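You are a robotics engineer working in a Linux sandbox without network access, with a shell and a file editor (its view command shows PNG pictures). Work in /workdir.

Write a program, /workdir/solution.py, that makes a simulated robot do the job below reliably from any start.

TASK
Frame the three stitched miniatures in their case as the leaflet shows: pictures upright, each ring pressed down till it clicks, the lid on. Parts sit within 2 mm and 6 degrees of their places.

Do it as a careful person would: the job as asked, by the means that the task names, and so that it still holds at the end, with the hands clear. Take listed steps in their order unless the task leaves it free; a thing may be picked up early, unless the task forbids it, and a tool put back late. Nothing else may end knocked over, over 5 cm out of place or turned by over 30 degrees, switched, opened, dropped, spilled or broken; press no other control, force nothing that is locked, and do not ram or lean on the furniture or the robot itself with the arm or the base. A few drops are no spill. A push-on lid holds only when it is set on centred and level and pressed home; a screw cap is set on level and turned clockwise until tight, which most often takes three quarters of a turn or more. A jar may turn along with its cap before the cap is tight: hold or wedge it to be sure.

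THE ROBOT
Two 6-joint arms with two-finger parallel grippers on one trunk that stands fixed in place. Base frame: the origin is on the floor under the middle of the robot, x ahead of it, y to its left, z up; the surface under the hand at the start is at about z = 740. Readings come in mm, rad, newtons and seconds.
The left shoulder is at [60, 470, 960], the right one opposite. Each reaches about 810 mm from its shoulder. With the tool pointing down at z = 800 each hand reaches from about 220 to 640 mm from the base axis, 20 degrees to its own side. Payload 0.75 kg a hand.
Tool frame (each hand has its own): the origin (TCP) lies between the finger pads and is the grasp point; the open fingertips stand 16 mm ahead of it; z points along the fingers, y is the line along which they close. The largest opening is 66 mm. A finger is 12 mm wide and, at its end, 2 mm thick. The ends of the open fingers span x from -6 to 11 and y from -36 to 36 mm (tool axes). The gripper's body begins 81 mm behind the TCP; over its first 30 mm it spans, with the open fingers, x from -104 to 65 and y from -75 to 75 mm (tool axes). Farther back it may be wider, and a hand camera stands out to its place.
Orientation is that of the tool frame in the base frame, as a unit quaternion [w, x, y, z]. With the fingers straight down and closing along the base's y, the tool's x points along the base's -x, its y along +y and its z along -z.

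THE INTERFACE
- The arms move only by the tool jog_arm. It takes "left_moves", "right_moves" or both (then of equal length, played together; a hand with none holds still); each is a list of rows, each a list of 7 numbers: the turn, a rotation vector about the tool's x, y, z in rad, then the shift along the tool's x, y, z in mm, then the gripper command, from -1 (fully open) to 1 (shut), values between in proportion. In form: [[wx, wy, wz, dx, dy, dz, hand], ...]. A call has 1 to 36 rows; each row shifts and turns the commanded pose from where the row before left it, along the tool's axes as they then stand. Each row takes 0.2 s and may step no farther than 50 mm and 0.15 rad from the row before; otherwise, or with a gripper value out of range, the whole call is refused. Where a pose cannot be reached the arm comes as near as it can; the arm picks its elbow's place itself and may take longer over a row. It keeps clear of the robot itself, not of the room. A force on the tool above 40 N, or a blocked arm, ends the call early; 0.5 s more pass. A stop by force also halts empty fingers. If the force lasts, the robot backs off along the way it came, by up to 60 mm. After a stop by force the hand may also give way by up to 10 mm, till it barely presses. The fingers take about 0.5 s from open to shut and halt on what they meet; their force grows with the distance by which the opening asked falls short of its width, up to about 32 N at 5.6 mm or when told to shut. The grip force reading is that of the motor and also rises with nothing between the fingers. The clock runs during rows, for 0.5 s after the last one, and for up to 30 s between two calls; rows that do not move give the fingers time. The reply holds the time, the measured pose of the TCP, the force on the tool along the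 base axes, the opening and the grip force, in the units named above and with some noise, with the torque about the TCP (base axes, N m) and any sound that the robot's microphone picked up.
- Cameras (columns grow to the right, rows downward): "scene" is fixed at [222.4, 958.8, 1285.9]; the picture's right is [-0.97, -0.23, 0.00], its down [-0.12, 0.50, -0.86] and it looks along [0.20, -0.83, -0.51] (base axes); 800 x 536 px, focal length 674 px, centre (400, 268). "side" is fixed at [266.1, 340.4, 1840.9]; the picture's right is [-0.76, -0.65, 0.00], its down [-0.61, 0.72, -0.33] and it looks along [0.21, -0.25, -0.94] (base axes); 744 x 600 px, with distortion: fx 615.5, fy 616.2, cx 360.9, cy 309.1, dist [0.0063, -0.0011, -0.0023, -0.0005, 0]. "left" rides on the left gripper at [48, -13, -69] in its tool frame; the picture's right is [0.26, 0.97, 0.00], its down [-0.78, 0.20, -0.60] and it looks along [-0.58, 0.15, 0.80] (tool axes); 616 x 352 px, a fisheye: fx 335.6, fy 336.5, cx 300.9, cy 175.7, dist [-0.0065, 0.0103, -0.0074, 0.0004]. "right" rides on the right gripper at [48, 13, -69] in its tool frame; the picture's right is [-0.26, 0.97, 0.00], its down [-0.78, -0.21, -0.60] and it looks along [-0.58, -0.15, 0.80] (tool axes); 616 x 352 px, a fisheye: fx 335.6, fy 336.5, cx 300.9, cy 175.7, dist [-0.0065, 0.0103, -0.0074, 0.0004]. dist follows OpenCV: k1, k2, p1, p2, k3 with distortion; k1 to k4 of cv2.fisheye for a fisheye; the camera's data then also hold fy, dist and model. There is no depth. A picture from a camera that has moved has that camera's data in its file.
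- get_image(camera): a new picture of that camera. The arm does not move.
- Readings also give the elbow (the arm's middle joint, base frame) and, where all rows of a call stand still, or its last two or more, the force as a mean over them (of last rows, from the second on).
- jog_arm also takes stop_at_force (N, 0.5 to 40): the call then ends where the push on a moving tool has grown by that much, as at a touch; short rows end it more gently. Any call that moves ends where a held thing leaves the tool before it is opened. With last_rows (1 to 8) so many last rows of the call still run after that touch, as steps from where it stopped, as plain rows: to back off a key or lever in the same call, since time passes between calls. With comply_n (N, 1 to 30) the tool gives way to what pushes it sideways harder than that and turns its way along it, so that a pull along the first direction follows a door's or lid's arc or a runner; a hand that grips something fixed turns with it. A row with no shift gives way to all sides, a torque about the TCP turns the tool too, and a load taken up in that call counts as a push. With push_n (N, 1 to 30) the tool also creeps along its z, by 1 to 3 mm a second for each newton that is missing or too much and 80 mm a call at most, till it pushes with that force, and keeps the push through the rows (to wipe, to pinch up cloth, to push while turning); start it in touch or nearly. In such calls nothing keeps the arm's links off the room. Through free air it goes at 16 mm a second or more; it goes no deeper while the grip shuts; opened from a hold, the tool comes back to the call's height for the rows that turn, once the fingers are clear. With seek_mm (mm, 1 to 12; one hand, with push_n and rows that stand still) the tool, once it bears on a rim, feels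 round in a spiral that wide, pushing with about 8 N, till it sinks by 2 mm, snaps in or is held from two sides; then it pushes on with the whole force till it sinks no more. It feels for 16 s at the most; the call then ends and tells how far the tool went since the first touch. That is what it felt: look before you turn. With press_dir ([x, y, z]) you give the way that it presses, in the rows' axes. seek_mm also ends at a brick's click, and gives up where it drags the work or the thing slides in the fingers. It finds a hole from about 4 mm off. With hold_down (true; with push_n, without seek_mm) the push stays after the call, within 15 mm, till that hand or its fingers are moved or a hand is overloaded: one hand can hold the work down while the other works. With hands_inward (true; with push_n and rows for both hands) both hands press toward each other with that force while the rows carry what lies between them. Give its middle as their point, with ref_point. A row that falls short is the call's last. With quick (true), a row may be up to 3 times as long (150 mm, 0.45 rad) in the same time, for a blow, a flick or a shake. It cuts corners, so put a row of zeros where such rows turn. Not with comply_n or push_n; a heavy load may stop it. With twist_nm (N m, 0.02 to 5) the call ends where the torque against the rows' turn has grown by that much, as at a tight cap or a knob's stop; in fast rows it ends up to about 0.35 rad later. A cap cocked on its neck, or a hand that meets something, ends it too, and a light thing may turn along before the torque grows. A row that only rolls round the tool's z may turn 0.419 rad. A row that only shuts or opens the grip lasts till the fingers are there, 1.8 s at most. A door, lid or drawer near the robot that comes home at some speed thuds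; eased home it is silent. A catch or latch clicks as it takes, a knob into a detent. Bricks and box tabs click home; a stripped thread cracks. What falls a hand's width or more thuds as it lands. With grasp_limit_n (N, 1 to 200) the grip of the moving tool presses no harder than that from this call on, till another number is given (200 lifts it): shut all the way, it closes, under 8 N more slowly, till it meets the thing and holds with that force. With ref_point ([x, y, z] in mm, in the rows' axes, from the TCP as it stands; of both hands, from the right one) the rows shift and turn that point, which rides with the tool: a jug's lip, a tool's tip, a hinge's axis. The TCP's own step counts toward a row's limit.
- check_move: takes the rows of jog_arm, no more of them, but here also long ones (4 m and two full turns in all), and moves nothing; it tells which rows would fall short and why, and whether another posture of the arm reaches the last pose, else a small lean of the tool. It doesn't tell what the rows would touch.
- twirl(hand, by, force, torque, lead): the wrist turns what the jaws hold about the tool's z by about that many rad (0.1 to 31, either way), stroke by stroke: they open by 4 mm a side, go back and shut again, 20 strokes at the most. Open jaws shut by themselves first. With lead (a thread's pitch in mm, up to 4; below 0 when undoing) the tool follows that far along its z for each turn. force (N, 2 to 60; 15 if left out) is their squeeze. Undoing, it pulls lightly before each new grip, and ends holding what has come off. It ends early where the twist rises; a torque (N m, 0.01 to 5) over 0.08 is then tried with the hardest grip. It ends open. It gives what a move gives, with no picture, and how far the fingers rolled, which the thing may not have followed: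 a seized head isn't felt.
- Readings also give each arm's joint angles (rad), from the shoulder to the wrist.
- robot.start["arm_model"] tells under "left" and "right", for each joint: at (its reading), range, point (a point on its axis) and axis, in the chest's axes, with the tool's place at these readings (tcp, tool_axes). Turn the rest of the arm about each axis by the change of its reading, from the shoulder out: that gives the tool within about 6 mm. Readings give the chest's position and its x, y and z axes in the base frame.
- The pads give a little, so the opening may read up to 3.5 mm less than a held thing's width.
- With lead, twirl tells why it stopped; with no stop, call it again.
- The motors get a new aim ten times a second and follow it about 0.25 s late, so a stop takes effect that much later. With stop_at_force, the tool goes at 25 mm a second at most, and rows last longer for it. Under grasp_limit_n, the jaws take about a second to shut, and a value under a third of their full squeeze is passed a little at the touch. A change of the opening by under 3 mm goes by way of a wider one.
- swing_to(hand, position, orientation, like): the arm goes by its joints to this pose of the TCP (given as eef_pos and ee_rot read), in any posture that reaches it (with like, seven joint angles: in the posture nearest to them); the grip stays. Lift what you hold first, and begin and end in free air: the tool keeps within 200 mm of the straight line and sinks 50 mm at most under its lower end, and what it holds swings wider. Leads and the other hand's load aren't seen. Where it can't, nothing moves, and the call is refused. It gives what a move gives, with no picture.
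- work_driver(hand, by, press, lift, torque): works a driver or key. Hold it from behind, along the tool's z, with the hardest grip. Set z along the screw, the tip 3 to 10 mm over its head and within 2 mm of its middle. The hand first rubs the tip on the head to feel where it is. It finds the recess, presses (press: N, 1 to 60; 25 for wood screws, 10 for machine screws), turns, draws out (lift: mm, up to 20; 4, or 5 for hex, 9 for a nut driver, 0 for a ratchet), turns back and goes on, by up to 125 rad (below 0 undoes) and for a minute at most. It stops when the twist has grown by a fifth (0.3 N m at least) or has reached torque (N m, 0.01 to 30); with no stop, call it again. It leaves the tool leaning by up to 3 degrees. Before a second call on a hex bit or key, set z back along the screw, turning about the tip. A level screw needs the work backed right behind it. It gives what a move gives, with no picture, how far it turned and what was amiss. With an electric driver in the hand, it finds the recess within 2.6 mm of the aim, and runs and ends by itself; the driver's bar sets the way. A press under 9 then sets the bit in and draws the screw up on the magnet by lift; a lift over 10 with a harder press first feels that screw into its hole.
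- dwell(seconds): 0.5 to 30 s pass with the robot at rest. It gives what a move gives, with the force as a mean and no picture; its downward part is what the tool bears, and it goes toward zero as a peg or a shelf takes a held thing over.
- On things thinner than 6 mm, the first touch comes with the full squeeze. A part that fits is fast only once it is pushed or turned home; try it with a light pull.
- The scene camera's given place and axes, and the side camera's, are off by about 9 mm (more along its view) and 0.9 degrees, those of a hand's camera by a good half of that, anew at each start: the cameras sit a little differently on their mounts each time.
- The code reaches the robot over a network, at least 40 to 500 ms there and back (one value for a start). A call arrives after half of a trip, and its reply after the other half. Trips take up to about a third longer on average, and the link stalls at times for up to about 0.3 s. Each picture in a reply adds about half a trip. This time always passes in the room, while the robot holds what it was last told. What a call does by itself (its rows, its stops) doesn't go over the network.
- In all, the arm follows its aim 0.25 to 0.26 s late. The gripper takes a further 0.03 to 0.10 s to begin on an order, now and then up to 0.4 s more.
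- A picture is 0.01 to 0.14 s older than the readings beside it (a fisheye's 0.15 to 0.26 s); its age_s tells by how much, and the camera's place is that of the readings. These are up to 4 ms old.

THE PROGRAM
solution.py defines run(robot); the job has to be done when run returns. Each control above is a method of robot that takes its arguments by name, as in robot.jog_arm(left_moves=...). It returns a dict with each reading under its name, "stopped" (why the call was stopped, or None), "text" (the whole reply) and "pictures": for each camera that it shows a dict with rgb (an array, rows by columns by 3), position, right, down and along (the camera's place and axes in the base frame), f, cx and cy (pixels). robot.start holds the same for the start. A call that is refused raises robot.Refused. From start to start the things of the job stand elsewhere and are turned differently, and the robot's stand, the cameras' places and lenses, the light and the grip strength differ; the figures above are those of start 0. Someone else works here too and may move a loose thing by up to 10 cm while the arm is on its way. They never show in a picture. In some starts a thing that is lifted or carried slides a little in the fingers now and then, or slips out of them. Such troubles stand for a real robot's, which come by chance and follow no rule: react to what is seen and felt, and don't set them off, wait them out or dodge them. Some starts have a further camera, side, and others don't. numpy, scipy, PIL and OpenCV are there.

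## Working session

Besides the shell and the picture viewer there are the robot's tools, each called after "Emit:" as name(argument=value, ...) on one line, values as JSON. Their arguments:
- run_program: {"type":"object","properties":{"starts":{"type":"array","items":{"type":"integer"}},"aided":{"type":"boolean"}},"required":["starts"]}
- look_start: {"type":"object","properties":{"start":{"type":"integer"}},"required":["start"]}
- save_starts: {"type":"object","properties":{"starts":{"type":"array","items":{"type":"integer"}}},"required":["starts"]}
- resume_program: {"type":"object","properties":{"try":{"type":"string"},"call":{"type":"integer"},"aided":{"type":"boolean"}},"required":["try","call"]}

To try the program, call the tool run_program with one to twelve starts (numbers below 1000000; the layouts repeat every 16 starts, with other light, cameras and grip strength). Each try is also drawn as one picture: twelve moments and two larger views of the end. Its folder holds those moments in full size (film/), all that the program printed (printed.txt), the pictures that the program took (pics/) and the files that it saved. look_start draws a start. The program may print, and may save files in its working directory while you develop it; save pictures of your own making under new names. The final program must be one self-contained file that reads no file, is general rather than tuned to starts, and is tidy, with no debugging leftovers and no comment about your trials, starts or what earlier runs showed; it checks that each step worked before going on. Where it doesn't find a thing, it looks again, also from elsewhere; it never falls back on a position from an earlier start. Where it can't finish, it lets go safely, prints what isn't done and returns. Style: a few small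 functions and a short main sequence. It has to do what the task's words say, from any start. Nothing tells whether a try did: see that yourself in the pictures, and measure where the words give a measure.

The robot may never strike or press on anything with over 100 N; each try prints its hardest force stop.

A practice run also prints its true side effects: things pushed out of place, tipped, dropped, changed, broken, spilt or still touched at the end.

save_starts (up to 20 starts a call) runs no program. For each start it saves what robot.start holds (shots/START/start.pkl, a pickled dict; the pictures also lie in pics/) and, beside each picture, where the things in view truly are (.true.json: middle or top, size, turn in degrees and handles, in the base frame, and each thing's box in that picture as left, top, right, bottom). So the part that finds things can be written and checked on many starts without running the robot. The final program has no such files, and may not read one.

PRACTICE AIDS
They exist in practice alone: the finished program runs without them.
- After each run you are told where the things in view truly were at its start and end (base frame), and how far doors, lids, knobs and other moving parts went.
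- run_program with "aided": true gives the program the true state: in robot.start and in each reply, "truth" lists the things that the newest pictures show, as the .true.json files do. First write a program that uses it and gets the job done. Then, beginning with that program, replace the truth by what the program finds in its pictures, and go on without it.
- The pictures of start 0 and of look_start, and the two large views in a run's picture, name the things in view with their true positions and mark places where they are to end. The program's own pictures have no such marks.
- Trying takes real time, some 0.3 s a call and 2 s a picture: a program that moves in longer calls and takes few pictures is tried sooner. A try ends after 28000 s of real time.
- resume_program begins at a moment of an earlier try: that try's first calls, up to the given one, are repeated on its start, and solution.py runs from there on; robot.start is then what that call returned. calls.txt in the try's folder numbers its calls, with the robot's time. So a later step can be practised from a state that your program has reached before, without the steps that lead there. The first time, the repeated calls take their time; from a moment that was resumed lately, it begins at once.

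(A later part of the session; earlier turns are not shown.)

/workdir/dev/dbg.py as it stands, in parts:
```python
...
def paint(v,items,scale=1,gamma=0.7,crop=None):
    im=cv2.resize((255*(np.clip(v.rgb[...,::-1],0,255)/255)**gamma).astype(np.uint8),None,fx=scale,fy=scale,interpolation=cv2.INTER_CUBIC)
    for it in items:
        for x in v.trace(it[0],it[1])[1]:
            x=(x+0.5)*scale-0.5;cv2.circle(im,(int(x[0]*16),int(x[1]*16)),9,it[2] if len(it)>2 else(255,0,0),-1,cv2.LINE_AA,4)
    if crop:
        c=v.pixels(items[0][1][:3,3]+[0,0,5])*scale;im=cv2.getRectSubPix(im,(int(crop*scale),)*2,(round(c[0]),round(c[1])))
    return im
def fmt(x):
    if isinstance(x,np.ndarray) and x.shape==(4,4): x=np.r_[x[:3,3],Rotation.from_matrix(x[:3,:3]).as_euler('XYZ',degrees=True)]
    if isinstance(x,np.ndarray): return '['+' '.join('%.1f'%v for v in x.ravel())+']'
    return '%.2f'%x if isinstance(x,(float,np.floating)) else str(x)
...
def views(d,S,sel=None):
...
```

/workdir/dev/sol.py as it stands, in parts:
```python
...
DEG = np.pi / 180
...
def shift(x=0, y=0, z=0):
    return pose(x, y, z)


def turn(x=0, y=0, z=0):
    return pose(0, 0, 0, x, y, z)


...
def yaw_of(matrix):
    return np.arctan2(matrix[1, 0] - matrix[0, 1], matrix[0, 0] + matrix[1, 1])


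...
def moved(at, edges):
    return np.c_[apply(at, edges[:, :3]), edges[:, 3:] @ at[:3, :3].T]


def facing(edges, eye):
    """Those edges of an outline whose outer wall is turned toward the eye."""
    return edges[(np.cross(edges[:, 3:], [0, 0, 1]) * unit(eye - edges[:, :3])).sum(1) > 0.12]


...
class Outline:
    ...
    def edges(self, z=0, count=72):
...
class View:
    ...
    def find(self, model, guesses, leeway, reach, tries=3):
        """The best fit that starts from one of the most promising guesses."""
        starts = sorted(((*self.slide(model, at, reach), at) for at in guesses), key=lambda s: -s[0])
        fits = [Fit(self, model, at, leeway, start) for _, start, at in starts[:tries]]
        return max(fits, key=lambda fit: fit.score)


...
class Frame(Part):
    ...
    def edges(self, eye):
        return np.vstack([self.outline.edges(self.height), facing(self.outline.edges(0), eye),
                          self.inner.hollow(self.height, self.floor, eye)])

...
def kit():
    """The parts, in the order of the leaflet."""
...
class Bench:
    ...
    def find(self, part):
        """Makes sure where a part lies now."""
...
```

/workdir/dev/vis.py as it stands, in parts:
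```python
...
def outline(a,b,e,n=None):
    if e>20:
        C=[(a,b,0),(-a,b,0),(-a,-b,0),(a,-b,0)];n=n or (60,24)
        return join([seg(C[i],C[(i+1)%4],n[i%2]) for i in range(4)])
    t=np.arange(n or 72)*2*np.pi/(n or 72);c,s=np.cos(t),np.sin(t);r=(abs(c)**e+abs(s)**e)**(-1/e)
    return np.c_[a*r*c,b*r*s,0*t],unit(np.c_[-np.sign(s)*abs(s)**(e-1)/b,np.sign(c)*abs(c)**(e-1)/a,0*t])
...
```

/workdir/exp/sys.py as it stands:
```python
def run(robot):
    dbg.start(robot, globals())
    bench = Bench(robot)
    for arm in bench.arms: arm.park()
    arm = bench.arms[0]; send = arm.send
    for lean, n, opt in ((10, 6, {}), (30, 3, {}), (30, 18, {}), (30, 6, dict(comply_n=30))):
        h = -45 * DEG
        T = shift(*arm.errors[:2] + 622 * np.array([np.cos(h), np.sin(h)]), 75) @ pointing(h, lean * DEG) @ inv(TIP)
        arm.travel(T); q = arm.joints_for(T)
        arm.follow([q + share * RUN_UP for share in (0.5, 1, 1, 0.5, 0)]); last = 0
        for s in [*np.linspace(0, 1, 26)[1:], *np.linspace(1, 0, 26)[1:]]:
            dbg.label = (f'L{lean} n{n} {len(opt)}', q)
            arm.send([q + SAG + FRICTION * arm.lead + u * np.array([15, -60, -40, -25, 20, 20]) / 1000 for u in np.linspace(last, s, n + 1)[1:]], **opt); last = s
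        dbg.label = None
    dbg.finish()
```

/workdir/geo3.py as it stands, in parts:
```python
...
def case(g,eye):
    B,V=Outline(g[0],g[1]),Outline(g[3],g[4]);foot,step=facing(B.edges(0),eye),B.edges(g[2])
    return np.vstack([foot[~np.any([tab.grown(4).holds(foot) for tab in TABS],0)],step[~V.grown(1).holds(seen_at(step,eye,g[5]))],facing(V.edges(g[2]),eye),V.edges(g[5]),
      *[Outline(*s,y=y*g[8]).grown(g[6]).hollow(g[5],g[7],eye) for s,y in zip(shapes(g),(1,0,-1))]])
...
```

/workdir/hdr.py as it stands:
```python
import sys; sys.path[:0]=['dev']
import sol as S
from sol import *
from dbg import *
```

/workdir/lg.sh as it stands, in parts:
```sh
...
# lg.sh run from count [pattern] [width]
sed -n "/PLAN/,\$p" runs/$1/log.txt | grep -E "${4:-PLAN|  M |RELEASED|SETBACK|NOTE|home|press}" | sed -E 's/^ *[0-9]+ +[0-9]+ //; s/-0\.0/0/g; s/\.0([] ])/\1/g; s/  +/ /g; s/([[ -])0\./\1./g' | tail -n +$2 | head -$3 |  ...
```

View /workdir/v/a.png

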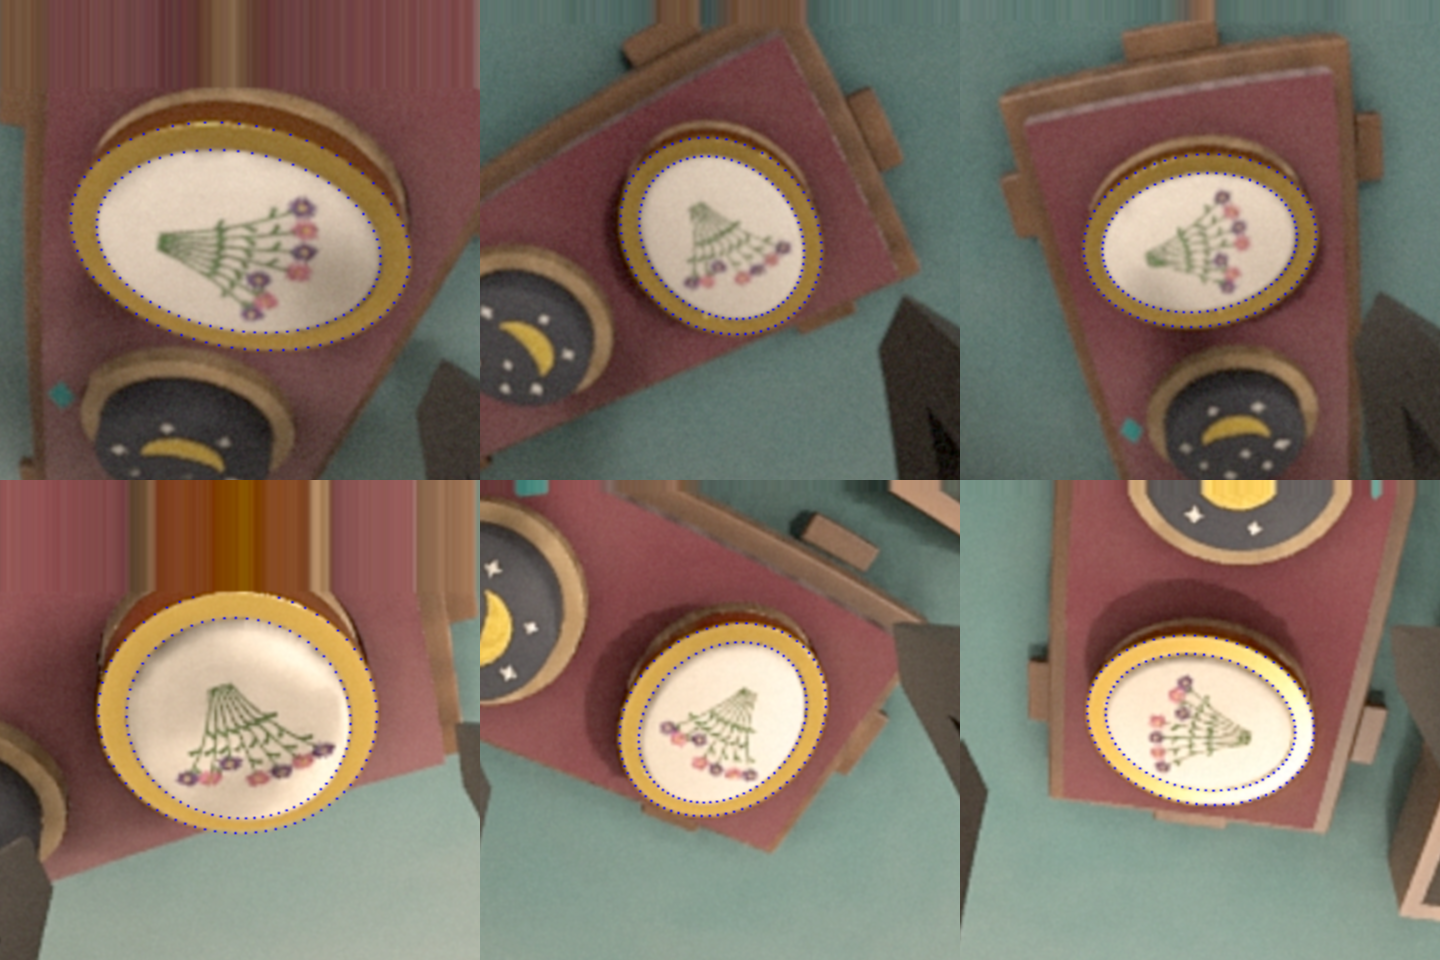

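```bash
cd /workdir; cat > t.py <<'E'
exec(open('/workdir/hdr.py').read())
import re
for s in (4,5,7,9,11,12,13,14):
    log=open(f'runs/020_start{s}/log.txt').read()
    ids=[int(m) for m in re.findall(r'v(\d+) RELEASED \w+ ring',log)]
    for v in views(f'runs/020_start{s}',S,ids):
        t=[t for t in v.x['tags'] if t[0]=='sight'][0];case=[t for t in v.x['tags'] if t[0]=='case'][0][1]
        p=[p for p in S.kit() if p.name==t[1]][0];m=p.base
        T=v.x['truth'];Y=lambda n:(T[n]['yaw']+90+180)%360-180
        motif=moved(inv(p.home)@m.home,m.motif)
        model=lambda eye:np.vstack([p.outline.edges(p.height),facing(p.inner.edges(p.height),eye),motif])
        f=v.find(model,[case@p.home@turn(z=a*DEG) for a in(-5,0,5)],(5,5,3,4,4,4),12)
        g=v.find(model,[case@shift(*(inv(case)@f.pose)[:2,3],p.home[2,3])@turn(z=yaw_of(inv(case)@f.pose))],(1,1,.05,.05,.05,1),4)
        md=360/p.ways if p.ways<10 else 1;mm=360/m.ways
        print(s,v.id,p.name[:2],'%.2f'%f.score,fmt(inv(case@p.home)@f.pose),'%.2f'%g.score,fmt(inv(case@p.home)@g.pose),'T ring %.0f min %.0f back %.0f'%((Y(p.name)+md/2)%md-md/2,(Y(m.name)+mm/2)%mm-mm/2,(Y(m.base.name)+md/2)%md-md/2))
E
python3 t.py; grep -E "PLAN|  M |RELEASED|NOTE|home|press" runs/020_start14/log.txt | sed -n '/PLAN oval ring/,/PLAN round ring/p' | sed -E 's/^ *[0-9]+ +[0-9]+ //; s/-0\.0/0/g; s/\.0([] ])/\1/g; s/  +/ /g; s/([[ -])0\./\1./g' | cut -c1-220
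```

```text
4 111 ov 0.84 [-0.5 0.1 0.9 -0.7 0.3 1.9] 0.79 [0.1 0.4 0.1 -0.0 -0.0 1.8] T ring 1 min 0 back 0
4 113 ov 0.88 [0.0 0.1 -0.3 -1.2 0.6 1.6] 0.86 [-0.1 0.3 -0.0 -0.0 0.0 1.8] T ring 1 min 0 back 0
4 114 ov 0.88 [0.0 0.3 -0.4 -1.3 -0.9 1.7] 0.85 [-0.1 0.7 0.0 -0.0 -0.0 1.4] T ring 1 min 0 back 0
4 115 ov 0.84 [0.0 2.2 -2.5 -1.6 -1.4 1.3] 0.68 [-1.1 1.9 -0.1 -0.0 0.0 1.4] T ring 1 min 0 back 0
4 124 ov 0.86 [-0.3 0.2 0.0 -0.2 -0.3 2.3] 0.86 [-0.3 0.2 0.0 -0.0 -0.0 2.2] T ring 3 min 2 back 2
4 133 ro 0.91 [-0.1 -0.2 0.4 -0.1 0.0 0.9] 0.88 [0.2 -0.0 0.1 0.0 -0.0 0.9] T ring 0 min 1 back 0
4 145 sq 0.90 [-0.7 -0.2 0.6 -0.0 0.0 -0.7] 0.86 [-0.6 0.2 0.1 0.0 -0.0 -0.8] T ring -1 min 0 back 0
5 138 ov 0.85 [0.4 -0.3 -0.4 -1.1 -1.4 -1.8] 0.79 [0.2 0.1 0.0 -0.0 -0.0 -2.4] T ring -5 min -3 back -3
5 140 ov 0.89 [0.6 -0.5 -1.1 -2.8 0.0 -2.5] 0.82 [0.1 0.1 -0.0 -0.0 0.0 -2.7] T ring -5 min -3 back -3
5 141 ov 0.87 [0.4 -0.1 -0.2 -1.0 -2.2 -1.6] 0.82 [0.2 0.2 0.0 -0.0 -0.0 -2.8] T ring -5 min -3 back -3
5 152 ov 0.88 [0.1 -0.2 -0.3 -0.8 -1.2 -0.9] 0.84 [-0.0 0.1 0.0 -0.0 -0.0 -1.4] T ring -3 min -1 back 0
5 154 ov 0.87 [0.2 -0.4 -0.7 -1.7 0.3 -1.6] 0.84 [-0.1 0.0 -0.0 -0.0 0.0 -1.7] T ring -3 min -1 back 0
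5 155 ov 0.88 [0.1 0.1 -0.0 -0.7 -2.1 -0.5] 0.83 [-0.1 0.2 0.0 -0.0 -0.0 -1.7] T ring -3 min -1 back 0
5 156 ov 0.84 [-0.5 0.4 -0.4 -1.2 -0.0 -2.1] 0.81 [-0.6 0.5 -0.0 -0.0 0.0 -2.2] T ring -3 min -1 back 0
5 166 ro 0.91 [-0.1 0.2 0.5 -0.1 0.0 1.3] 0.87 [0.3 0.5 0.1 0.0 -0.0 1.3] T ring 0 min 1 back 0
5 178 sq 0.91 [-0.3 -0.3 0.7 -0.1 0.3 -0.2] 0.87 [-0.2 0.3 0.1 0.0 0.0 -0.3] T ring 0 min 0 back 0
7 132 ov 0.87 [-1.0 -0.7 0.9 -0.6 0.4 0.6] 0.82 [-0.3 -0.5 0.1 -0.0 -0.0 0.6] T ring -1 min 1 back 1
7 142 ro 0.89 [-0.2 -0.9 0.1 0.0 0.0 0.9] 0.89 [-0.2 -0.8 0.0 0.0 -0.0 0.9] T ring 0 min 0 back 0
7 152 sq 0.84 [0.2 -0.3 0.4 0.1 0.1 -0.3] 0.83 [0.4 -0.4 0.0 -0.0 -0.0 -0.3] T ring 0 min 0 back 0
9 113 ov 0.86 [0.2 -0.7 0.5 -0.4 0.1 0.8] 0.82 [0.5 -0.6 0.1 -0.0 -0.0 0.8] T ring 1 min 1 back 1
9 123 ro 0.92 [-0.0 -0.1 0.6 -0.0 0.2 -0.4] 0.87 [0.4 0.2 0.1 0.0 -0.0 -0.4] T ring 0 min -1 back 0
9 142 sq 0.91 [0.2 0.3 0.9 -0.0 0.3 -0.3] 0.79 [0.4 1.0 0.1 0.1 0.0 -0.4] T ring 0 min 0 back 0
11 135 ov 0.86 [0.0 0.1 0.9 -1.0 0.4 -0.7] 0.75 [0.6 0.1 0.1 -0.0 -0.0 -0.5] T ring -3 min -1 back -1
11 146 ro 0.92 [-0.2 -0.2 0.3 -0.2 0.0 0.3] 0.91 [-0.1 -0.1 0.0 -0.0 -0.0 0.3] T ring 0 min 0 back 0
11 161 sq 0.76 [-0.6 0.3 1.1 0.5 -1.5 0.1] 0.70 [-0.9 -0.2 0.0 -0.0 -0.0 -0.3] T ring 0 min 0 back 0
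12 131 ov 0.83 [-0.6 -0.3 -0.4 -0.8 -1.4 1.6] 0.76 [-0.8 0.2 -0.0 -0.0 -0.0 0.7] T ring -2 min 0 back 0
12 133 ov 0.85 [-0.3 -0.4 -1.0 -2.9 0.1 0.3] 0.79 [-0.8 0.2 -0.0 -0.0 0.0 0.2] T ring -2 min 0 back 0
12 134 ov 0.85 [-0.5 0.1 0.1 -1.1 -2.3 1.5] 0.79 [-0.8 0.3 0.0 -0.0 -0.0 0.5] T ring -2 min 0 back 0
12 143 ov 0.84 [0.4 -0.4 -0.0 -0.4 -0.5 2.5] 0.83 [0.3 -0.4 0.0 -0.0 -0.0 2.3] T ring 1 min 2 back 4
12 152 ro 0.85 [-0.1 -0.8 0.4 -0.0 0.3 -0.8] 0.80 [0.0 -0.1 0.1 0.0 0.0 -1.0] T ring 0 min -1 back 0
12 161 sq 0.82 [-0.6 -0.5 0.6 0.2 0.0 -0.7] 0.78 [-0.3 -0.6 0.1 -0.0 -0.0 -0.7] T ring -1 min 0 back 0
13 160 ov 0.86 [0.2 -0.6 0.3 -0.4 -0.0 1.6] 0.84 [0.5 -0.5 0.1 -0.0 -0.0 1.5] T ring 1 min 2 back 1
13 170 ro 0.92 [-0.4 -0.0 0.6 -0.4 -0.1 0.6] 0.89 [-0.1 0.5 0.1 0.0 -0.0 0.7] T ring 0 min 1 back 0
13 180 sq 0.76 [0.3 0.4 0.9 0.9 1.4 -0.5] 0.73 [0.8 0.2 0.0 0.0 0.0 -0.5] T ring 0 min 0 back 0
13 182 sq 0.79 [0.1 0.1 1.2 0.6 0.9 -0.0] 0.77 [0.8 0.3 0.0 0.0 -0.0 -0.2] T ring 0 min 0 back 0
13 183 sq 0.80 [0.2 0.7 1.4 0.3 0.0 0.1] 0.76 [0.8 0.2 0.0 -0.0 -0.0 -0.0] T ring 0 min 0 back 0
14 224 ov 0.88 [-0.4 -0.7 1.1 -1.0 0.5 -3.6] 0.73 [0.4 -0.8 0.1 -0.0 -0.0 -3.4] T ring -6 min -3 back -2
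14 226 ov 0.83 [-0.8 -0.8 1.6 -1.3 2.2 -3.6] 0.77 [0.1 -0.2 -0.0 -0.0 0.0 -4.3] T ring -6 min -3 back -2
14 227 ov 0.86 [0.1 -0.6 0.1 -1.7 1.2 -4.1] 0.82 [0.2 -0.4 -0.0 -0.0 0.0 -3.8] T ring -6 min -3 back -2
14 228 ov 0.90 [0.0 -1.3 0.7 0.4 1.8 -2.5] 0.84 [0.2 -1.1 0.0 0.0 0.0 -3.4] T ring -6 min -3 back -2
14 237 ov 0.87 [-0.3 -0.2 0.5 0.1 0.8 -0.5] 0.82 [-0.1 0.2 0.1 0.0 0.0 -1.1] T ring -3 min -1 back 1
14 251 ro 0.91 [-0.1 -0.2 0.4 -0.0 0.2 -1.1] 0.90 [0.1 -0.1 0.1 0.0 -0.0 -1.2] T ring 0 min -1 back 0
14 265 sq 0.81 [-0.8 -0.7 0.2 0.2 -0.3 -0.9] 0.80 [-0.8 -0.6 0.0 0.0 -0.0 -0.8] T ring -1 min 0 back 0
c597 v198 PLAN oval ring right 1.42 lean 25.00 [0 68 22.9 0 0 0]
c615 v204 M seat .88 [-5.8 -4.1 14.3 -1.2 1.3 2.5] p1 F [-7.7 -9.7 1.5] case .68 [2 1.8 -.9 0 -.6 0] .76 65.03 [-.1 66.6 20 0 0 -2] TRUE[-5 63 36.4 1 178]
c624 v205 M line_up .86 [-.1 1.9 11.1 .4 -.3 1.1] p1 F [1.3 2.5 1.9] case .67 [1.7 1.4 -.7 -.2 -.5 -.1] .78 71.70 [-.1 66.7 20 0 0 -3.1] TRUE[0 69 33.4 1 176]
c627 v206 M line_up .86 [.2 2.1 13.3 .4 -.3 -.1] p1 F [.4 .7 2.6] case .70 [2 1.3 -.7 -.2 -.5 -.2] .74 81.80 [-.1 66.6 20 0 0 -2.9] TRUE[1 69 35.4 1 174]
c633 v207 M line_up .83 [-1 .4 9.7 -.3 -.3 -.2] p0.9 F [.3 .8 2.7] case .68 [1.7 1.5 -.4 -.1 -.5 -.1] .74 51.59 [.4 67.1 20 0 0 -2.8] TRUE[0 68 32.4 1 174]
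c633 v207 SETBACK it does not get over its home
c644 v210 PLAN oval ring right 1.43 lean 25.00 [0 68 22.9 0 0 0]
c668 v217 M seat .85 [-5.2 -1.7 16.5 -.1 1 2.6] p0.3 F [-7.3 -9 1.4] case .68 [2 1.8 -1 .1 -.6 -.1] .74 82.51 [.1 66.6 20 0 0 -2.4] TRUE[-4 65 39.4 1 177]
c674 v218 M line_up .86 [-.4 1.5 11.3 .5 -.2 -.1] p0.2 F [-1.5 -2.8 1.7] case .67 [1.8 1.6 -.8 -.2 -.5 -.1] .76 72.57 [.5 66.7 20 0 0 -2.4] TRUE[1 68 33.4 1 175]
c683 v219 M line_up .86 [-1 2.8 12.9 .4 -.2 -.9] p0.3 F [.4 2.1 2.6] case .68 [1.7 1.2 -.7 -.2 -.5 -.1] .75 76.30 [.5 66.8 20 0 0 -1.4] TRUE[0 70 35.4 1 175]
c685 v220 M line_up .85 [0 1.8 10 -.2 0 1.6] p0.3 F [-1.7 -2.5 4.2] case .66 [1.9 1.5 -.3 -.1 -.6 -.1] .75 64.67 [.5 66.8 20 0 0 -2.9] TRUE[1 69 33.4 1 176]
c688 v221 M enter .85 [.3 1.7 9.8 -.3 .1 1.9] p0.3 F [-4 -3.9 5.9] case .68 [1.8 1.5 -.3 0 -.6 0] .75 64.76 [.4 67.1 20 0 0 -3.2] TRUE[1 69 33.4 1 176]
c690 v222 M enter .90 [-1.1 0 5.5 -.2 .9 -.2] p0.1 F [-2.3 -3.8 1.8] case .67 [2.1 1.7 -.7 -.2 -.6 -.2] .74 44.20 [0 66.3 20 0 0 -2.4] TRUE[0 67 27.4 1 175]
c691 v222 home [-.7 -.7 3.2] [-5.9 -6.7 3.8]
c692 v222 NOTE heard: snap
c692 v222 press [.2 -.4 2.5] [-.6 1.5 5.7]
c693 v223 M press .74 [-.6 .8 1.2 .2 .3 -1.9] p-.1 F [-.6 1.5 5.7] case .66 [1.9 1.4 -.6 -.1 -.5 -.1] .29 15.35 [-1.2 66.9 20 0 0 -3] TRUE[0 67 23.4 1 175]
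c698 v224 RELEASED oval ring .82 [-.2 -.7 .9 -.1 -.1 -5.4] hi .97 TRUE[1 68 23.4 0 174]
c702 v226 RELEASED oval ring .78 [-1.4 -1.4 2.8 -3.1 3.2 .4] hi 4.84 TRUE[1 68 23.4 0 174]
c704 v227 RELEASED oval ring .84 [.8 -.8 -1.2 -2.2 .1 -3.3] hi -.30 TRUE[1 68 23.4 0 174]
c706 v228 RELEASED oval ring .86 [.1 -1.6 1.1 -.2 -1 -7.9] hi 1.64 TRUE[1 68 23.4 0 174]
c706 v228 PLAN oval ring right 1.51 lean 25.00 [0 68 22.9 0 0 0]
c720 v232 M seat .65 [-3.9 -3.1 9.7 -.4 1.1 .9] p0.1 F [-7.3 -5.2 1.5] case .81 [.8 0 .9 .1 -.3 -.3] TRUE[-3 64 33.4 1 179]
c724 v233 M line_up .65 [1.1 .5 9.1 .5 -.2 -.2] p0 F [1.3 1.1 2] case .78 [.7 0 .5 -.3 -.6 .1] TRUE[1 67 32.4 1 178]
c727 v234 M enter .64 [.5 -1.1 4.1 .6 -.3 -.3] p0.2 F [-.1 1.1 4] case .82 [.6 1.7 .4 -.3 -.4 -.1] TRUE[1 67 27.4 1 178]
c729 v235 M enter .75 [-.3 -.7 1.3 .5 -.8 -.7] p0.1 F [.6 -.6 4.4] case .83 [.3 1.7 -.2 -.3 -.3 -.2] TRUE[0 68 23.4 1 178]
c730 v235 home [.5 -.2 2.9] [1.8 .5 5.4]
c731 v236 M press .76 [-.3 -.6 1.1 .7 -.7 -.8] p0.1 F [1.8 .5 5.4] case .83 [.3 1.9 -.2 -.3 -.3 -.2] TRUE[0 68 23.4 1 178]
c736 v237 RELEASED oval ring .85 [-.3 -.5 1 0 1.5 1.8] hi 1.71 TRUE[0 68 23.4 0 177]
c738 v238 PLAN round ring right .18 lean 10.00 [0 0 22.9 0 0 0]
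```

```bash
cd /workdir; cat > t.py <<'E'
exec(open('/workdir/hdr.py').read())
for s in (4,5,7,9,11,12,13,14):
    out={}
    for v in views(f'runs/020_start{s}',S,'case'):
        t=[t for t in v.x['tags'] if t[0]=='sight'][0];case=[t for t in v.x['tags'] if t[0]=='case'][0][1]
        if t[1] not in('oval back','posy','oval ring'):continue
        T=v.x['truth'];Y=lambda n:(T[n]['yaw']+90+180)%360-180
        out.setdefault(t[1],[]).append((yaw_of(inv(case)@t[3])/DEG-Y(t[1])+90)%180-90)
    print(s,*[k+fmt(np.array(x)) for k,x in out.items()],sep='\n  ')
ims=[]
for s,ids in((14,(205,207,221)),(12,(127,128,129))):
    for v in views(f'runs/020_start{s}',S,ids):
        t=[t for t in v.x['tags'] if t[0]=='sight'][0]
        p=[p for p in S.kit() if p.name==t[1]][0]
        ims.append(paint(v,[(p.edges,t[3])],1.7,crop=300))
cv2.imwrite('v/a.png',np.vstack([np.hstack(ims[:3]),np.hstack(ims[3:])]))
E
python3 t.py
```

```text
4
  oval back[0.4 -0.2 0.2 0.1 -1.4]
  posy[0.4 0.8 0.9 0.9 1.0]
  oval ring[-1.5 -1.1 -0.9 -0.1 0.0 2.4 1.7 5.5 1.3 -1.8 0.9 0.3 -3.1 -6.7 -8.6 -2.0]
5
  oval back[2.6 1.6 1.9 1.4 2.2 2.6 2.0]
  posy[0.2 1.1 0.4 0.2 0.2 0.6 0.6 1.2]
  oval ring[3.5 3.5 4.0 4.0 7.4 9.6 10.8 7.2 1.5 2.0 2.3 1.8 3.2 4.1 4.4 8.4 6.5 7.2 -0.9]
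7
  oval back[1.7 2.1 2.2 2.2 1.7]
  posy[-0.0 0.3 -0.1 -0.1 -0.1 -0.1 0.0 0.1]
  oval ring[-2.5 -2.1 -0.6 1.0 0.8 3.7]
9
  oval back[-1.1 -0.9 -1.2 -1.6 -0.6]
  posy[-0.2 -0.5 1.1 0.4 0.3 0.6]
  oval ring[-2.2 -1.7 -1.4 0.6 0.1 -1.1 0.1]
11
  oval back[0.3 0.9 0.0 3.8 4.1 2.3]
  posy[1.0 1.0 0.1 0.2 0.4 0.0 0.4]
  oval ring[3.8 2.7 2.5 3.4 2.4 3.6 3.5]
12
  oval back[-0.1 -1.0 0.1 -0.2 -0.2 -0.2 -0.2 -1.2 -1.4 -1.6]
  posy[1.0 0.6 0.9 0.5 0.6 0.3]
  oval ring[3.5 3.4 1.5 9.1 13.3 10.8 6.2 0.3 1.1 -1.2 -2.8 -4.9 -2.5]
13
  oval back[-0.9 -1.6 -0.7 -1.8 -2.2 -1.8]
  posy[1.6 1.1 1.0 0.3 0.8 1.0 0.7]
  oval ring[-3.3 -2.5 -2.1 -1.5 -1.2 -0.7 -4.7 -0.6]
14
  oval back[0.4 1.7 0.9 1.4 2.1 2.2 2.4 3.1 3.1 2.9 2.1 2.0 2.8 2.8 4.4 3.2 3.2 3.5 2.3]
  posy[0.6 0.4 0.3 0.8 0.7 1.4]
  oval ring[2.5 2.0 3.0 3.1 3.1 2.4 2.7 2.7 2.7 2.5 0.7 0.6 6.3 2.7 -1.9 1.9 1.8 1.7 1.3 1.1 4.8]
```

View /workdir/v/a.png

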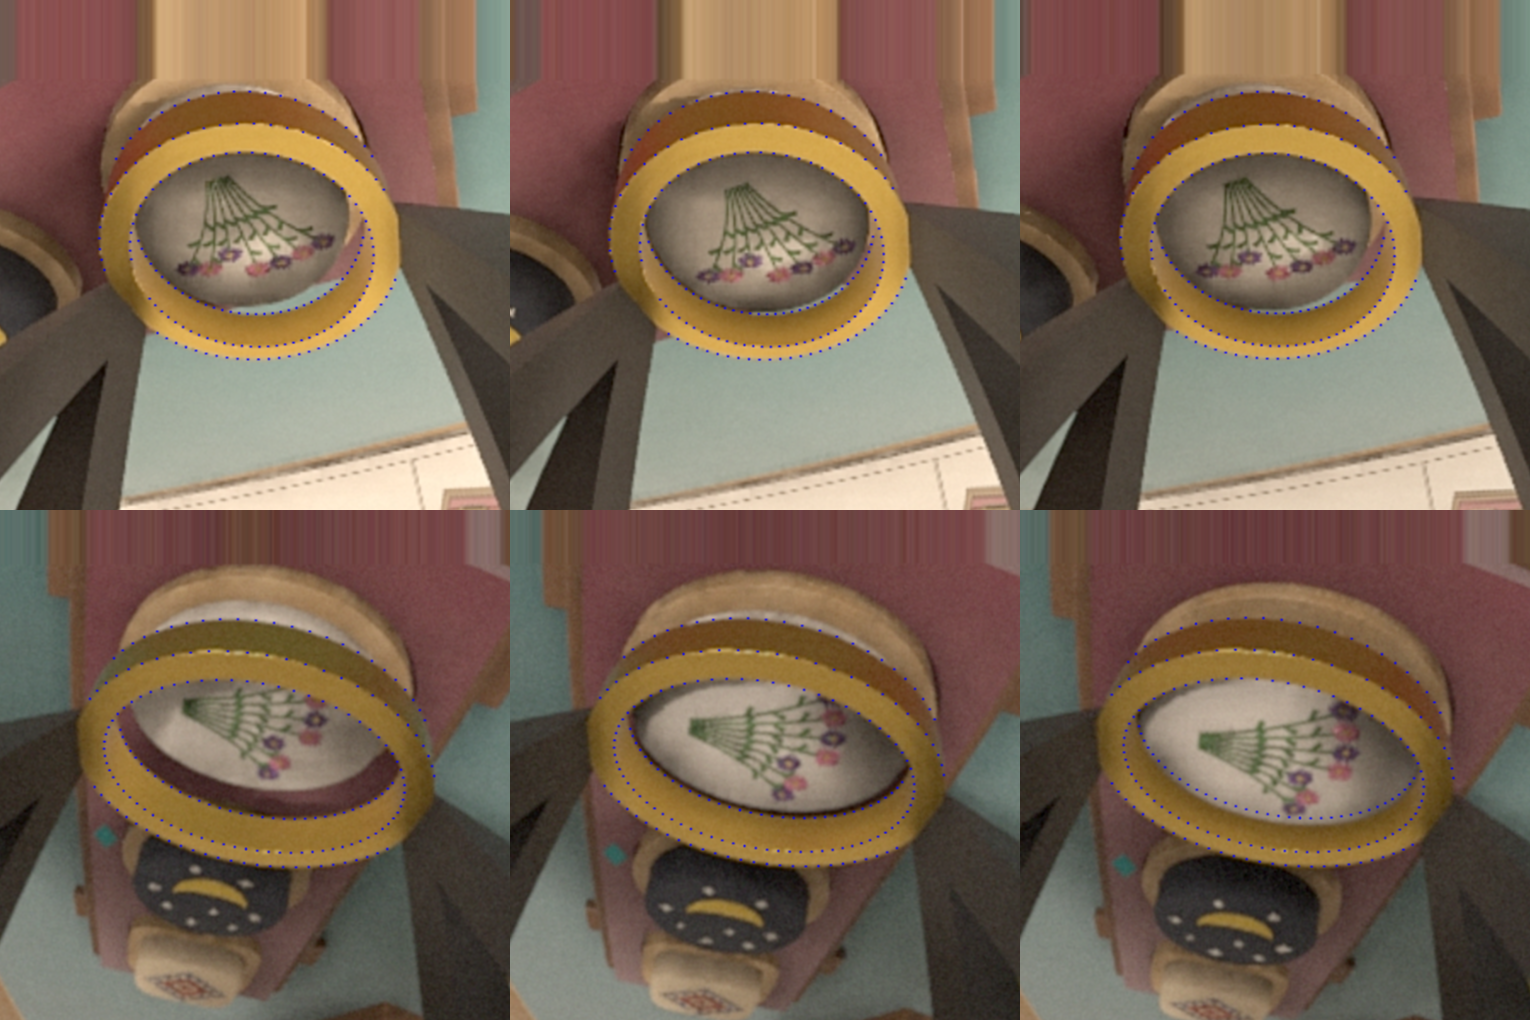

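```bash
cd /workdir; cat > t.py <<'E'
exec(open('/workdir/hdr.py').read())
import re
for s in (4,5,7,9,11,12,13,14):
    out={};prev=None
    for v in views(f'runs/020_start{s}',S,'case'):
        t=[t for t in v.x['tags'] if t[0]=='sight'][0];case=[t for t in v.x['tags'] if t[0]=='case'][0][1]
        if t[1] not in('oval ring',):continue
        p=[p for p in S.kit() if p.name==t[1]][0]
        T=v.x['truth'];Y=lambda n:(T[n]['yaw']+90+180)%360-180
        z=T[t[1]]['centre'][2]-748.6-4-23
        if z>9.5: prev=inv(v.x['tool'])@t[3];continue
        if v.x['width']>62 or prev is None: prev=None;continue
        model=lambda eye:np.vstack([p.outline.edges(p.height),facing(np.vstack([p.inner.edges(p.height),p.outline.edges(0)]),eye)])
        r=[]
        for lee in((5,5,3,4,4,4),(5,5,3,4,4,1.5)):
            f=v.find(model,[v.x['tool']@prev],lee,16);r+=['%.2f'%f.score,fmt(inv(case@p.home@turn(z=Y(t[1])*DEG))@f.pose)]
        prev=inv(v.x['tool'])@f.pose
        print(s,v.id,'z%.0f t%.0f'%(z,T[t[1]]['tilt']),fmt(inv(case@p.home@turn(z=Y(t[1])*DEG))@t[3]),*r)
E
python3 t.py
```

```text
4 108 z7 t1 [-0.3 0.5 7.6 -0.9 -0.0 179.9] 0.86 [0.0 0.6 7.2 -0.4 -0.4 178.8] 0.86 [0.0 0.6 7.2 -0.4 -0.4 178.9]
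4 109 z3 t1 [-1.1 0.9 4.3 -1.0 0.3 -180.0] 0.86 [-0.8 1.0 3.9 0.0 -0.0 178.0] 0.86 [-0.8 1.0 3.9 -0.1 -0.0 178.1]
4 110 z0 t1 [-1.0 -0.0 1.6 -2.2 0.5 -177.5] 0.84 [-0.2 0.1 0.6 0.3 -0.1 177.0] 0.84 [-0.3 0.1 0.6 0.1 -0.1 177.5]
4 121 z4 t1 [0.3 -0.1 3.7 0.1 1.3 176.9] 0.88 [0.3 -0.4 3.2 0.1 -0.7 -177.6] 0.88 [0.3 -0.4 3.3 0.2 -0.3 -178.6]
4 122 z1 t1 [-0.5 0.7 1.5 0.7 3.2 173.3] 0.87 [-0.4 -0.0 0.5 0.1 -0.0 -177.4] 0.87 [-0.4 0.0 0.6 0.2 0.2 -178.1]
4 123 z1 t1 [-0.5 0.8 1.3 1.0 3.9 171.3] 0.87 [-0.4 -0.1 0.1 0.1 0.1 -177.4] 0.87 [-0.4 -0.1 0.1 0.2 0.2 -177.7]
5 136 z7 t1 [0.6 -0.8 7.0 0.1 0.2 4.0] 0.84 [0.6 -0.6 6.7 0.5 0.2 3.5] 0.84 [0.6 -0.6 6.7 0.5 0.3 3.8]
5 137 z0 t1 [-0.2 0.5 -0.5 0.7 1.6 7.4] 0.88 [-0.2 0.3 -0.2 0.6 0.4 4.2] 0.88 [-0.2 0.3 -0.2 0.6 0.3 4.0]
5 146 z8 t1 [0.2 0.5 7.8 0.0 0.1 2.0] 0.87 [0.2 0.4 7.8 -0.3 0.4 2.4] 0.88 [0.2 0.4 7.8 -0.3 0.3 2.2]
5 147 z8 t1 [-0.2 0.3 8.3 -0.1 0.3 2.3] 0.88 [-0.2 0.2 8.3 -0.4 0.5 2.6] 0.88 [-0.2 0.2 8.3 -0.4 0.5 2.4]
5 148 z9 t1 [-0.2 1.1 8.8 0.6 0.2 1.8] 0.87 [-0.2 1.0 8.8 0.3 0.5 2.2] 0.87 [-0.2 1.0 8.8 0.3 0.4 2.2]
5 149 z4 t1 [1.0 0.1 3.1 0.5 0.4 3.2] 0.88 [1.0 -0.1 3.2 0.0 0.2 2.3] 0.88 [1.0 -0.1 3.2 0.0 0.2 2.3]
5 150 z0 t1 [-0.1 0.8 -0.4 0.6 1.4 4.1] 0.88 [-0.1 0.5 -0.2 0.1 0.9 2.4] 0.88 [-0.1 0.5 -0.2 0.1 0.9 2.4]
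5 151 z0 t0 [-0.2 0.8 -0.6 1.1 1.6 4.4] 0.88 [-0.2 0.5 -0.4 0.5 0.8 2.2] 0.88 [-0.2 0.5 -0.4 0.5 0.8 2.3]
7 129 z8 t1 [-1.3 -1.4 8.4 -0.5 1.1 179.4] 0.83 [-1.0 -1.4 8.1 -0.3 0.9 178.9] 0.83 [-1.0 -1.4 8.1 -0.2 0.9 178.6]
7 130 z3 t1 [-2.1 0.0 4.0 -0.2 1.5 -179.0] 0.82 [-1.6 0.1 3.6 0.7 1.3 178.7] 0.82 [-1.6 0.1 3.6 0.5 1.2 179.0]
7 131 z0 t1 [-0.8 -1.2 1.4 -0.5 1.2 -179.1] 0.82 [-0.3 -1.1 0.8 1.0 1.0 176.6] 0.82 [-0.4 -1.1 0.9 0.7 1.1 177.4]
9 110 z7 t1 [-0.5 1.1 7.5 0.2 -0.9 0.6] 0.83 [-1.0 1.0 7.1 -0.6 -0.5 -1.6] 0.82 [-1.0 1.0 7.1 -0.5 -0.5 -1.4]
9 111 z4 t1 [-0.5 2.5 5.2 -0.3 -1.3 0.1] 0.86 [-1.0 2.4 4.7 -1.2 -0.8 -2.5] 0.86 [-1.0 2.4 4.8 -1.2 -0.8 -2.3]
9 112 z0 t1 [-0.4 2.2 1.2 -1.1 -1.4 -1.1] 0.82 [-0.7 2.2 0.8 -1.8 -1.2 -2.8] 0.82 [-0.7 2.2 0.8 -1.6 -1.2 -2.2]
11 133 z5 t1 [1.0 0.3 5.0 0.3 -0.7 -177.6] 0.87 [0.7 0.3 4.7 0.9 -0.4 -176.4] 0.87 [0.7 0.3 4.7 0.8 -0.4 -176.5]
11 134 z0 t1 [-0.5 -0.4 0.4 0.7 0.2 -176.4] 0.85 [-0.6 -0.4 0.2 1.1 0.1 -175.8] 0.86 [-0.6 -0.4 0.2 1.0 0.1 -176.0]
12 129 z7 t1 [1.4 -0.4 7.1 0.2 -0.3 1.5] 0.86 [1.5 -0.1 6.8 0.5 0.2 3.5] 0.86 [1.5 -0.1 6.8 0.5 0.2 3.5]
12 130 z0 t0 [0.9 0.4 -0.5 0.7 2.3 9.1] 0.86 [0.6 0.2 -0.4 0.5 0.7 3.4] 0.86 [0.6 0.2 -0.4 0.5 0.6 3.0]
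12 139 z7 t1 [-0.2 0.2 6.1 -0.0 0.2 1.1] 0.81 [-0.1 0.1 6.1 -0.4 0.8 2.9] 0.81 [-0.1 0.1 6.1 -0.4 0.5 1.9]
12 140 z4 t1 [0.6 -0.9 3.6 -0.4 -0.6 -1.2] 0.83 [0.6 -0.7 3.3 -0.6 0.8 3.1] 0.83 [0.6 -0.8 3.3 -0.6 0.6 2.4]
12 141 z1 t1 [-0.2 1.0 0.1 -0.1 -1.3 -2.8] 0.84 [-0.2 1.3 -0.3 -0.1 0.6 2.6] 0.84 [-0.2 1.3 -0.3 -0.1 0.5 2.5]
12 142 z1 t1 [-0.2 0.7 -0.2 -0.4 -2.4 -4.9] 0.84 [-0.1 1.2 -0.8 -0.2 0.1 2.6] 0.84 [-0.1 1.2 -0.8 -0.2 0.1 2.6]
13 156 z9 t2 [0.6 -3.9 10.5 -0.3 -0.3 178.5] 0.86 [0.6 -3.9 10.5 -0.3 -0.3 178.2] 0.86 [0.6 -3.9 10.5 -0.3 -0.3 178.3]
13 157 z3 t1 [-0.9 -0.1 4.2 0.1 0.1 178.8] 0.81 [-0.6 -0.1 4.0 0.3 -0.1 178.2] 0.81 [-0.6 -0.1 4.0 0.3 -0.1 178.1]
13 158 z2 t1 [0.9 -2.7 3.6 -0.3 -0.4 179.3] 0.82 [1.2 -2.7 3.4 -0.1 -0.5 178.5] 0.82 [1.2 -2.7 3.4 -0.1 -0.5 178.6]
13 159 z0 t1 [0.6 -1.6 0.7 0.8 0.3 175.3] 0.83 [0.7 -1.6 0.7 0.4 0.4 177.0] 0.83 [0.6 -1.6 0.8 0.2 0.4 177.8]
14 207 z9 t1 [0.4 0.6 9.7 0.3 0.3 -176.9] 0.89 [0.4 0.6 9.6 0.2 0.2 -177.3] 0.89 [0.4 0.6 9.6 0.2 0.2 -177.2]
14 222 z4 t1 [0.9 1.8 5.5 0.3 -0.9 -177.5] 0.89 [0.8 1.8 5.4 0.2 -0.8 -177.8] 0.89 [0.8 1.8 5.4 0.2 -0.8 -177.8]
14 223 z0 t1 [0.5 1.0 1.2 -0.1 -0.3 -179.3] 0.88 [0.3 0.9 0.8 0.5 -0.3 -177.4] 0.88 [0.3 0.9 0.8 0.4 -0.3 -177.6]
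14 233 z9 t1 [-1.2 -0.5 9.1 -0.5 0.2 -178.2] 0.86 [-1.2 -0.6 8.9 -0.4 0.1 -178.3] 0.86 [-1.2 -0.6 8.9 -0.4 0.1 -178.3]
14 234 z4 t1 [-0.5 1.1 4.1 -0.6 0.3 -178.3] 0.85 [-0.6 1.0 3.8 -0.5 0.2 -178.4] 0.85 [-0.6 1.1 3.8 -0.4 0.2 -178.3]
14 235 z0 t1 [0.3 0.7 1.3 -0.5 0.8 -178.7] 0.84 [0.2 0.1 0.7 -0.8 1.4 178.8] 0.84 [0.2 0.3 0.8 -0.7 0.7 -178.7]
14 236 z0 t1 [0.3 0.6 1.1 -0.7 0.6 -178.8] 0.85 [0.2 0.0 0.5 -0.9 1.0 179.2] 0.86 [0.2 0.1 0.6 -0.9 0.7 -179.7]
```

```bash
cd /workdir; for s in 5 13 7; do grep -E "PLAN|  M |RELEASED|NOTE|home|press" runs/020_start$s/log.txt | sed -n '/PLAN round back/,/PLAN square back/p' | grep -v "M seat" | sed -E 's/^ *[0-9]+ +[0-9]+ c[0-9]+ //; s/-0\.0/0/g; s/\.0([] ])/\1/g; s/  +/ /g; s/([[ -])0\./\1./g; s/ case .* TRUE/ T/' | cut -c1-150; done
```

```text
v45 PLAN round back left .82 lean 20.00 [0 0 15 0 0 30]
v50 M line_up .82 [.2 -.9 8.6 -.1 -.1 .2] p2.7 F [.9 -.7 2.1] T[0 -1 23.4 0 -96]
v51 M line_up .80 [.5 -.4 7.9 -.2 -.2 .1] p2.7 F [.2 -.2 2.8] T[1 -1 23.4 0 -97]
v52 M enter .81 [.4 .8 4.2 .2 -.3 .1] p2.6 F [-2.1 3.4 6.5] T[1 0 19.4 0 -97]
v53 M enter .82 [.6 .6 4.1 .2 -.4 .1] p2.8 F [-7.7 7.7 6.8] T[1 0 19.4 0 -97]
v54 M enter .82 [.4 .5 4 .2 -.7 -.1] p2.8 F [-6.8 8.5 5.2] T[1 1 19.4 1 -97]
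v55 M enter .81 [.2 .4 3.9 .1 -1.1 -.3] p2.7 F [-3.2 4.1 7.9] T[0 0 18.4 1 -96]
v56 M enter .84 [.1 -.2 2.8 -3.3 -3.9 .3] p2.7 F [-6.2 8.5 7.2] T[0 0 17.4 5 -95]
v56 home [.9 -.5 2.7] [-5.1 6.8 7.8]
v57 M press .85 [.3 -.3 2.8 -3.4 -4 .3] p2.7 F [-5.1 6.8 7.8] T[0 0 17.4 5 -95]
v58 RELEASED round back .88 [0 -.6 2.7 -5 -1.7 .1] hi 5.15 TRUE[0 0 17.4 5 -95]
v60 RELEASED round back .87 [-.2 -.3 3.2 -4.3 -.8 .3] hi 5.21 TRUE[0 0 17.4 5 -95]
v61 RELEASED round back .89 [.3 -.7 2.9 -4.5 -1.7 -.2] hi 5.15 TRUE[0 0 17.4 5 -95]
v61 PLAN round back left .84 lean 20.00 [0 0 15 0 0 60]
v66 M line_up .80 [.4 -.1 9.9 -.2 -.1 -.1] p2.4 F [1.5 -1.4 2.2] T[0 0 25.4 0 -65]
v67 M line_up .80 [.9 -1 9.5 -.2 -.5 -.1] p2.3 F [.2 -1.1 3.2] T[1 -1 24.4 0 -65]
v68 M enter .80 [-.3 .1 2.6 .2 -.1 0] p2.2 F [.8 -2.1 2.7] T[0 0 17.4 0 -65]
v68 home [.1 -.1 1.3] [-.1 .3 5.5]
v69 M press .80 [-.5 .1 1.3 .1 -.1 -.1] p2.2 F [-.1 .3 5.5] T[0 0 16.4 0 -65]
v70 RELEASED round back .87 [-.3 0 .2 -.2 0 -.1] hi .26 TRUE[0 0 15.4 0 -65]
v71 PLAN square back left 3.23 lean 10.00 [-185 0 -9 0 0 0]
v49 PLAN round back left 1.92 lean 30.00 [0 0 15 0 0 -60]
v54 M line_up .75 [.9 -1.2 8.8 -.5 -.4 -.1] p1.5 F [-2.1 3 1.1] T[1 -1 23.4 1 -147]
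v55 M enter .78 [.2 -.8 4.4 -.4 -.2 -.1] p1.5 F [-3.7 3.4 5.4] T[1 -1 19.4 1 -147]
v56 M enter .80 [.1 -.6 4.1 -1.6 -.9 .2] p1.5 F [-1.2 .6 5.1] T[0 -1 19.4 2 -147]
v57 M enter .80 [0 -.4 4.2 -1.5 -.8 0] p1.5 F [-.1 -.3 4.8] T[0 -1 19.4 2 -147]
v58 M enter .78 [-.6 1.4 2.7 -2.3 -2.3 -1] p1.4 F [-5.9 5.4 2.6] T[-1 0 17.4 3 -148]
v59 M enter .78 [-.3 .8 2.4 -2.4 -2.8 -.8] p1.5 F [-5.5 6.8 8.8] T[0 0 17.4 4 -147]
v60 M line_up .78 [1 -.8 7 -.3 -.2 -.1] p1.5 F [2.1 -2.2 2] T[1 -1 22.4 0 -147]
v61 M enter .78 [.4 0 4.2 -.7 -.6 -.2] p1.5 F [-4.1 4.4 6.1] T[1 0 19.4 1 -147]
v62 M enter .82 [-.1 .5 2.8 -3.5 -3.7 -.1] p1.6 F [-6.1 7.1 3.9] T[0 0 17.4 5 -147]
v63 M enter .82 [0 .3 2.8 -3.6 -3.6 .1] p1.5 F [-4.8 7.5 7.4] T[0 0 17.4 5 -147]
v63 home [.4 -.2 2.5] [-1.6 2.4 8.2]
v64 M press .82 [0 .1 2.9 -3.7 -3.6 .1] p1.5 F [-1.6 2.4 8.2] T[0 0 17.4 5 -147]
v65 RELEASED round back .87 [.3 0 2.7 1.4 -5.1 .1] hi 5.15 TRUE[0 0 17.4 5 -147]
v67 RELEASED round back .84 [.4 -.4 3.2 1.1 -5.1 0] hi 5.67 TRUE[0 0 17.4 5 -147]
v68 RELEASED round back .86 [0 -.3 3.4 .5 -4.6 0] hi 5.61 TRUE[0 0 17.4 5 -147]
v68 PLAN round back right 1.22 lean 25.00 [0 0 15 0 0 -60]
v73 M line_up .79 [2 1 10.2 .5 -.5 0] p3.7 F [1.1 1.8 2.2] T[3 1 25.4 1 -146]
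v74 M line_up .80 [.4 .7 8.2 .5 -.2 -.1] p3.7 F [.6 2 .8] T[1 0 23.4 1 -147]
v75 M enter .79 [0 -.6 4.6 0 .2 -.2] p3.8 F [-6.2 -6.4 5.9] T[1 -1 19.4 0 -147]
v76 M enter .81 [1.4 .6 4.3 .2 -.3 -.1] p3.7 F [-3.2 -3.9 4.4] T[1 1 19.4 0 -146]
v77 M enter .82 [1.1 .6 4.1 .7 -1.2 .3] p3.8 F [1.3 1.2 5.2] T[1 1 19.4 1 -146]
v78 M enter .80 [-.1 .3 4.3 1.4 -1.3 .1] p3.8 F [.8 1.2 6.1] T[0 0 18.4 2 -147]
v79 M enter .81 [-.6 -.2 2.9 1.2 -1.2 -.6] p3.8 F [3.1 3.9 3.5] T[0 -1 17.4 2 -147]
v80 M line_up .82 [1.4 1 9.3 2.9 -2.9 0] p3.9 F [-1.5 -.9 1.5] T[2 0 24.4 4 -146]
v81 M enter .83 [.8 .5 4.6 2.9 -2.7 -.1] p3.9 F [.2 1.3 3.9] T[1 0 19.4 4 -146]
v82 M enter .81 [.6 .3 4.4 2.5 -2.6 .2] p4 F [0 -1.4 6.3] T[1 0 19.4 4 -146]
v83 M enter .82 [-.6 -.1 3.6 2.1 -2.1 .1] p3.9 F [-.9 -1.2 3] T[0 -1 18.4 3 -146]
v84 M enter .83 [-.5 -.2 1.6 1 -1.1 -.4] p3.8 F [-1.4 .1 3.1] T[0 0 16.4 2 -146]
v84 home [-.3 -.3 .5] [-4 -3.7 3.5]
v85 M press .83 [-.6 -.2 .9 .1 -.2 -.5] p3.8 F [-4 -3.7 3.5] T[0 0 15.4 0 -146]
v86 RELEASED round back .85 [-.2 -.4 .5 -.1 0 -.2] hi .59 TRUE[0 1 15.4 0 -147]
v87 PLAN square back left 2.24 lean .00 [-165 40 -9 0 0 0]
v43 PLAN round back left 1.84 lean 30.00 [0 0 15 0 0 0]
v48 M line_up .76 [.3 -2 9.1 -.2 -.3 .1] p2.5 F [-1 .9 1.2] T[0 -2 22.4 0 159]
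v49 M line_up .77 [-.4 -1.6 5.7 -.3 -.3 -.1] p2.6 F [-.6 .9 2.5] T[0 -2 20.4 1 159]
v50 M line_up .75 [.4 -2.8 9.2 -.6 -.4 -.1] p2.6 F [-2.6 4.2 1.9] T[0 -2 21.4 0 159]
v51 M enter .77 [-.5 -1.6 4.5 .2 -.2 0] p2.6 F [-5.8 6.8 7.1] T[0 -2 19.4 0 159]
v52 M enter .78 [-.3 -1.8 4.4 .1 -.1 0] p2.6 F [-2.5 2.7 6.2] T[0 -2 19.4 0 159]
v53 M enter .77 [-.1 -1.8 4.4 -.1 0 -.1] p2.6 F [-.7 .3 5.3] T[0 -2 19.4 0 159]
v54 M enter .77 [-.7 -.4 4.4 -.1 0 .2] p2.6 F [1.7 -3 6] T[0 -1 19.4 0 159]
v55 M enter .76 [-.9 1.6 1.8 .4 .5 -.4] p2.5 F [-3.1 2.1 5.7] T[-1 0 16.4 1 159]
v55 home [.2 2.1 1.4] [-1.6 .7 6.5]
v56 M press .76 [-.2 1.4 1.9 .3 .3 -.3] p2.4 F [-1.6 .7 6.5] T[0 0 16.4 0 159]
v57 RELEASED round back .85 [-.5 .4 .3 -.1 -.1 .1] hi .32 TRUE[-1 0 15.4 0 159]
v58 PLAN square back left 2.15 lean 10.00 [-165 40 -9 0 0 0]
```

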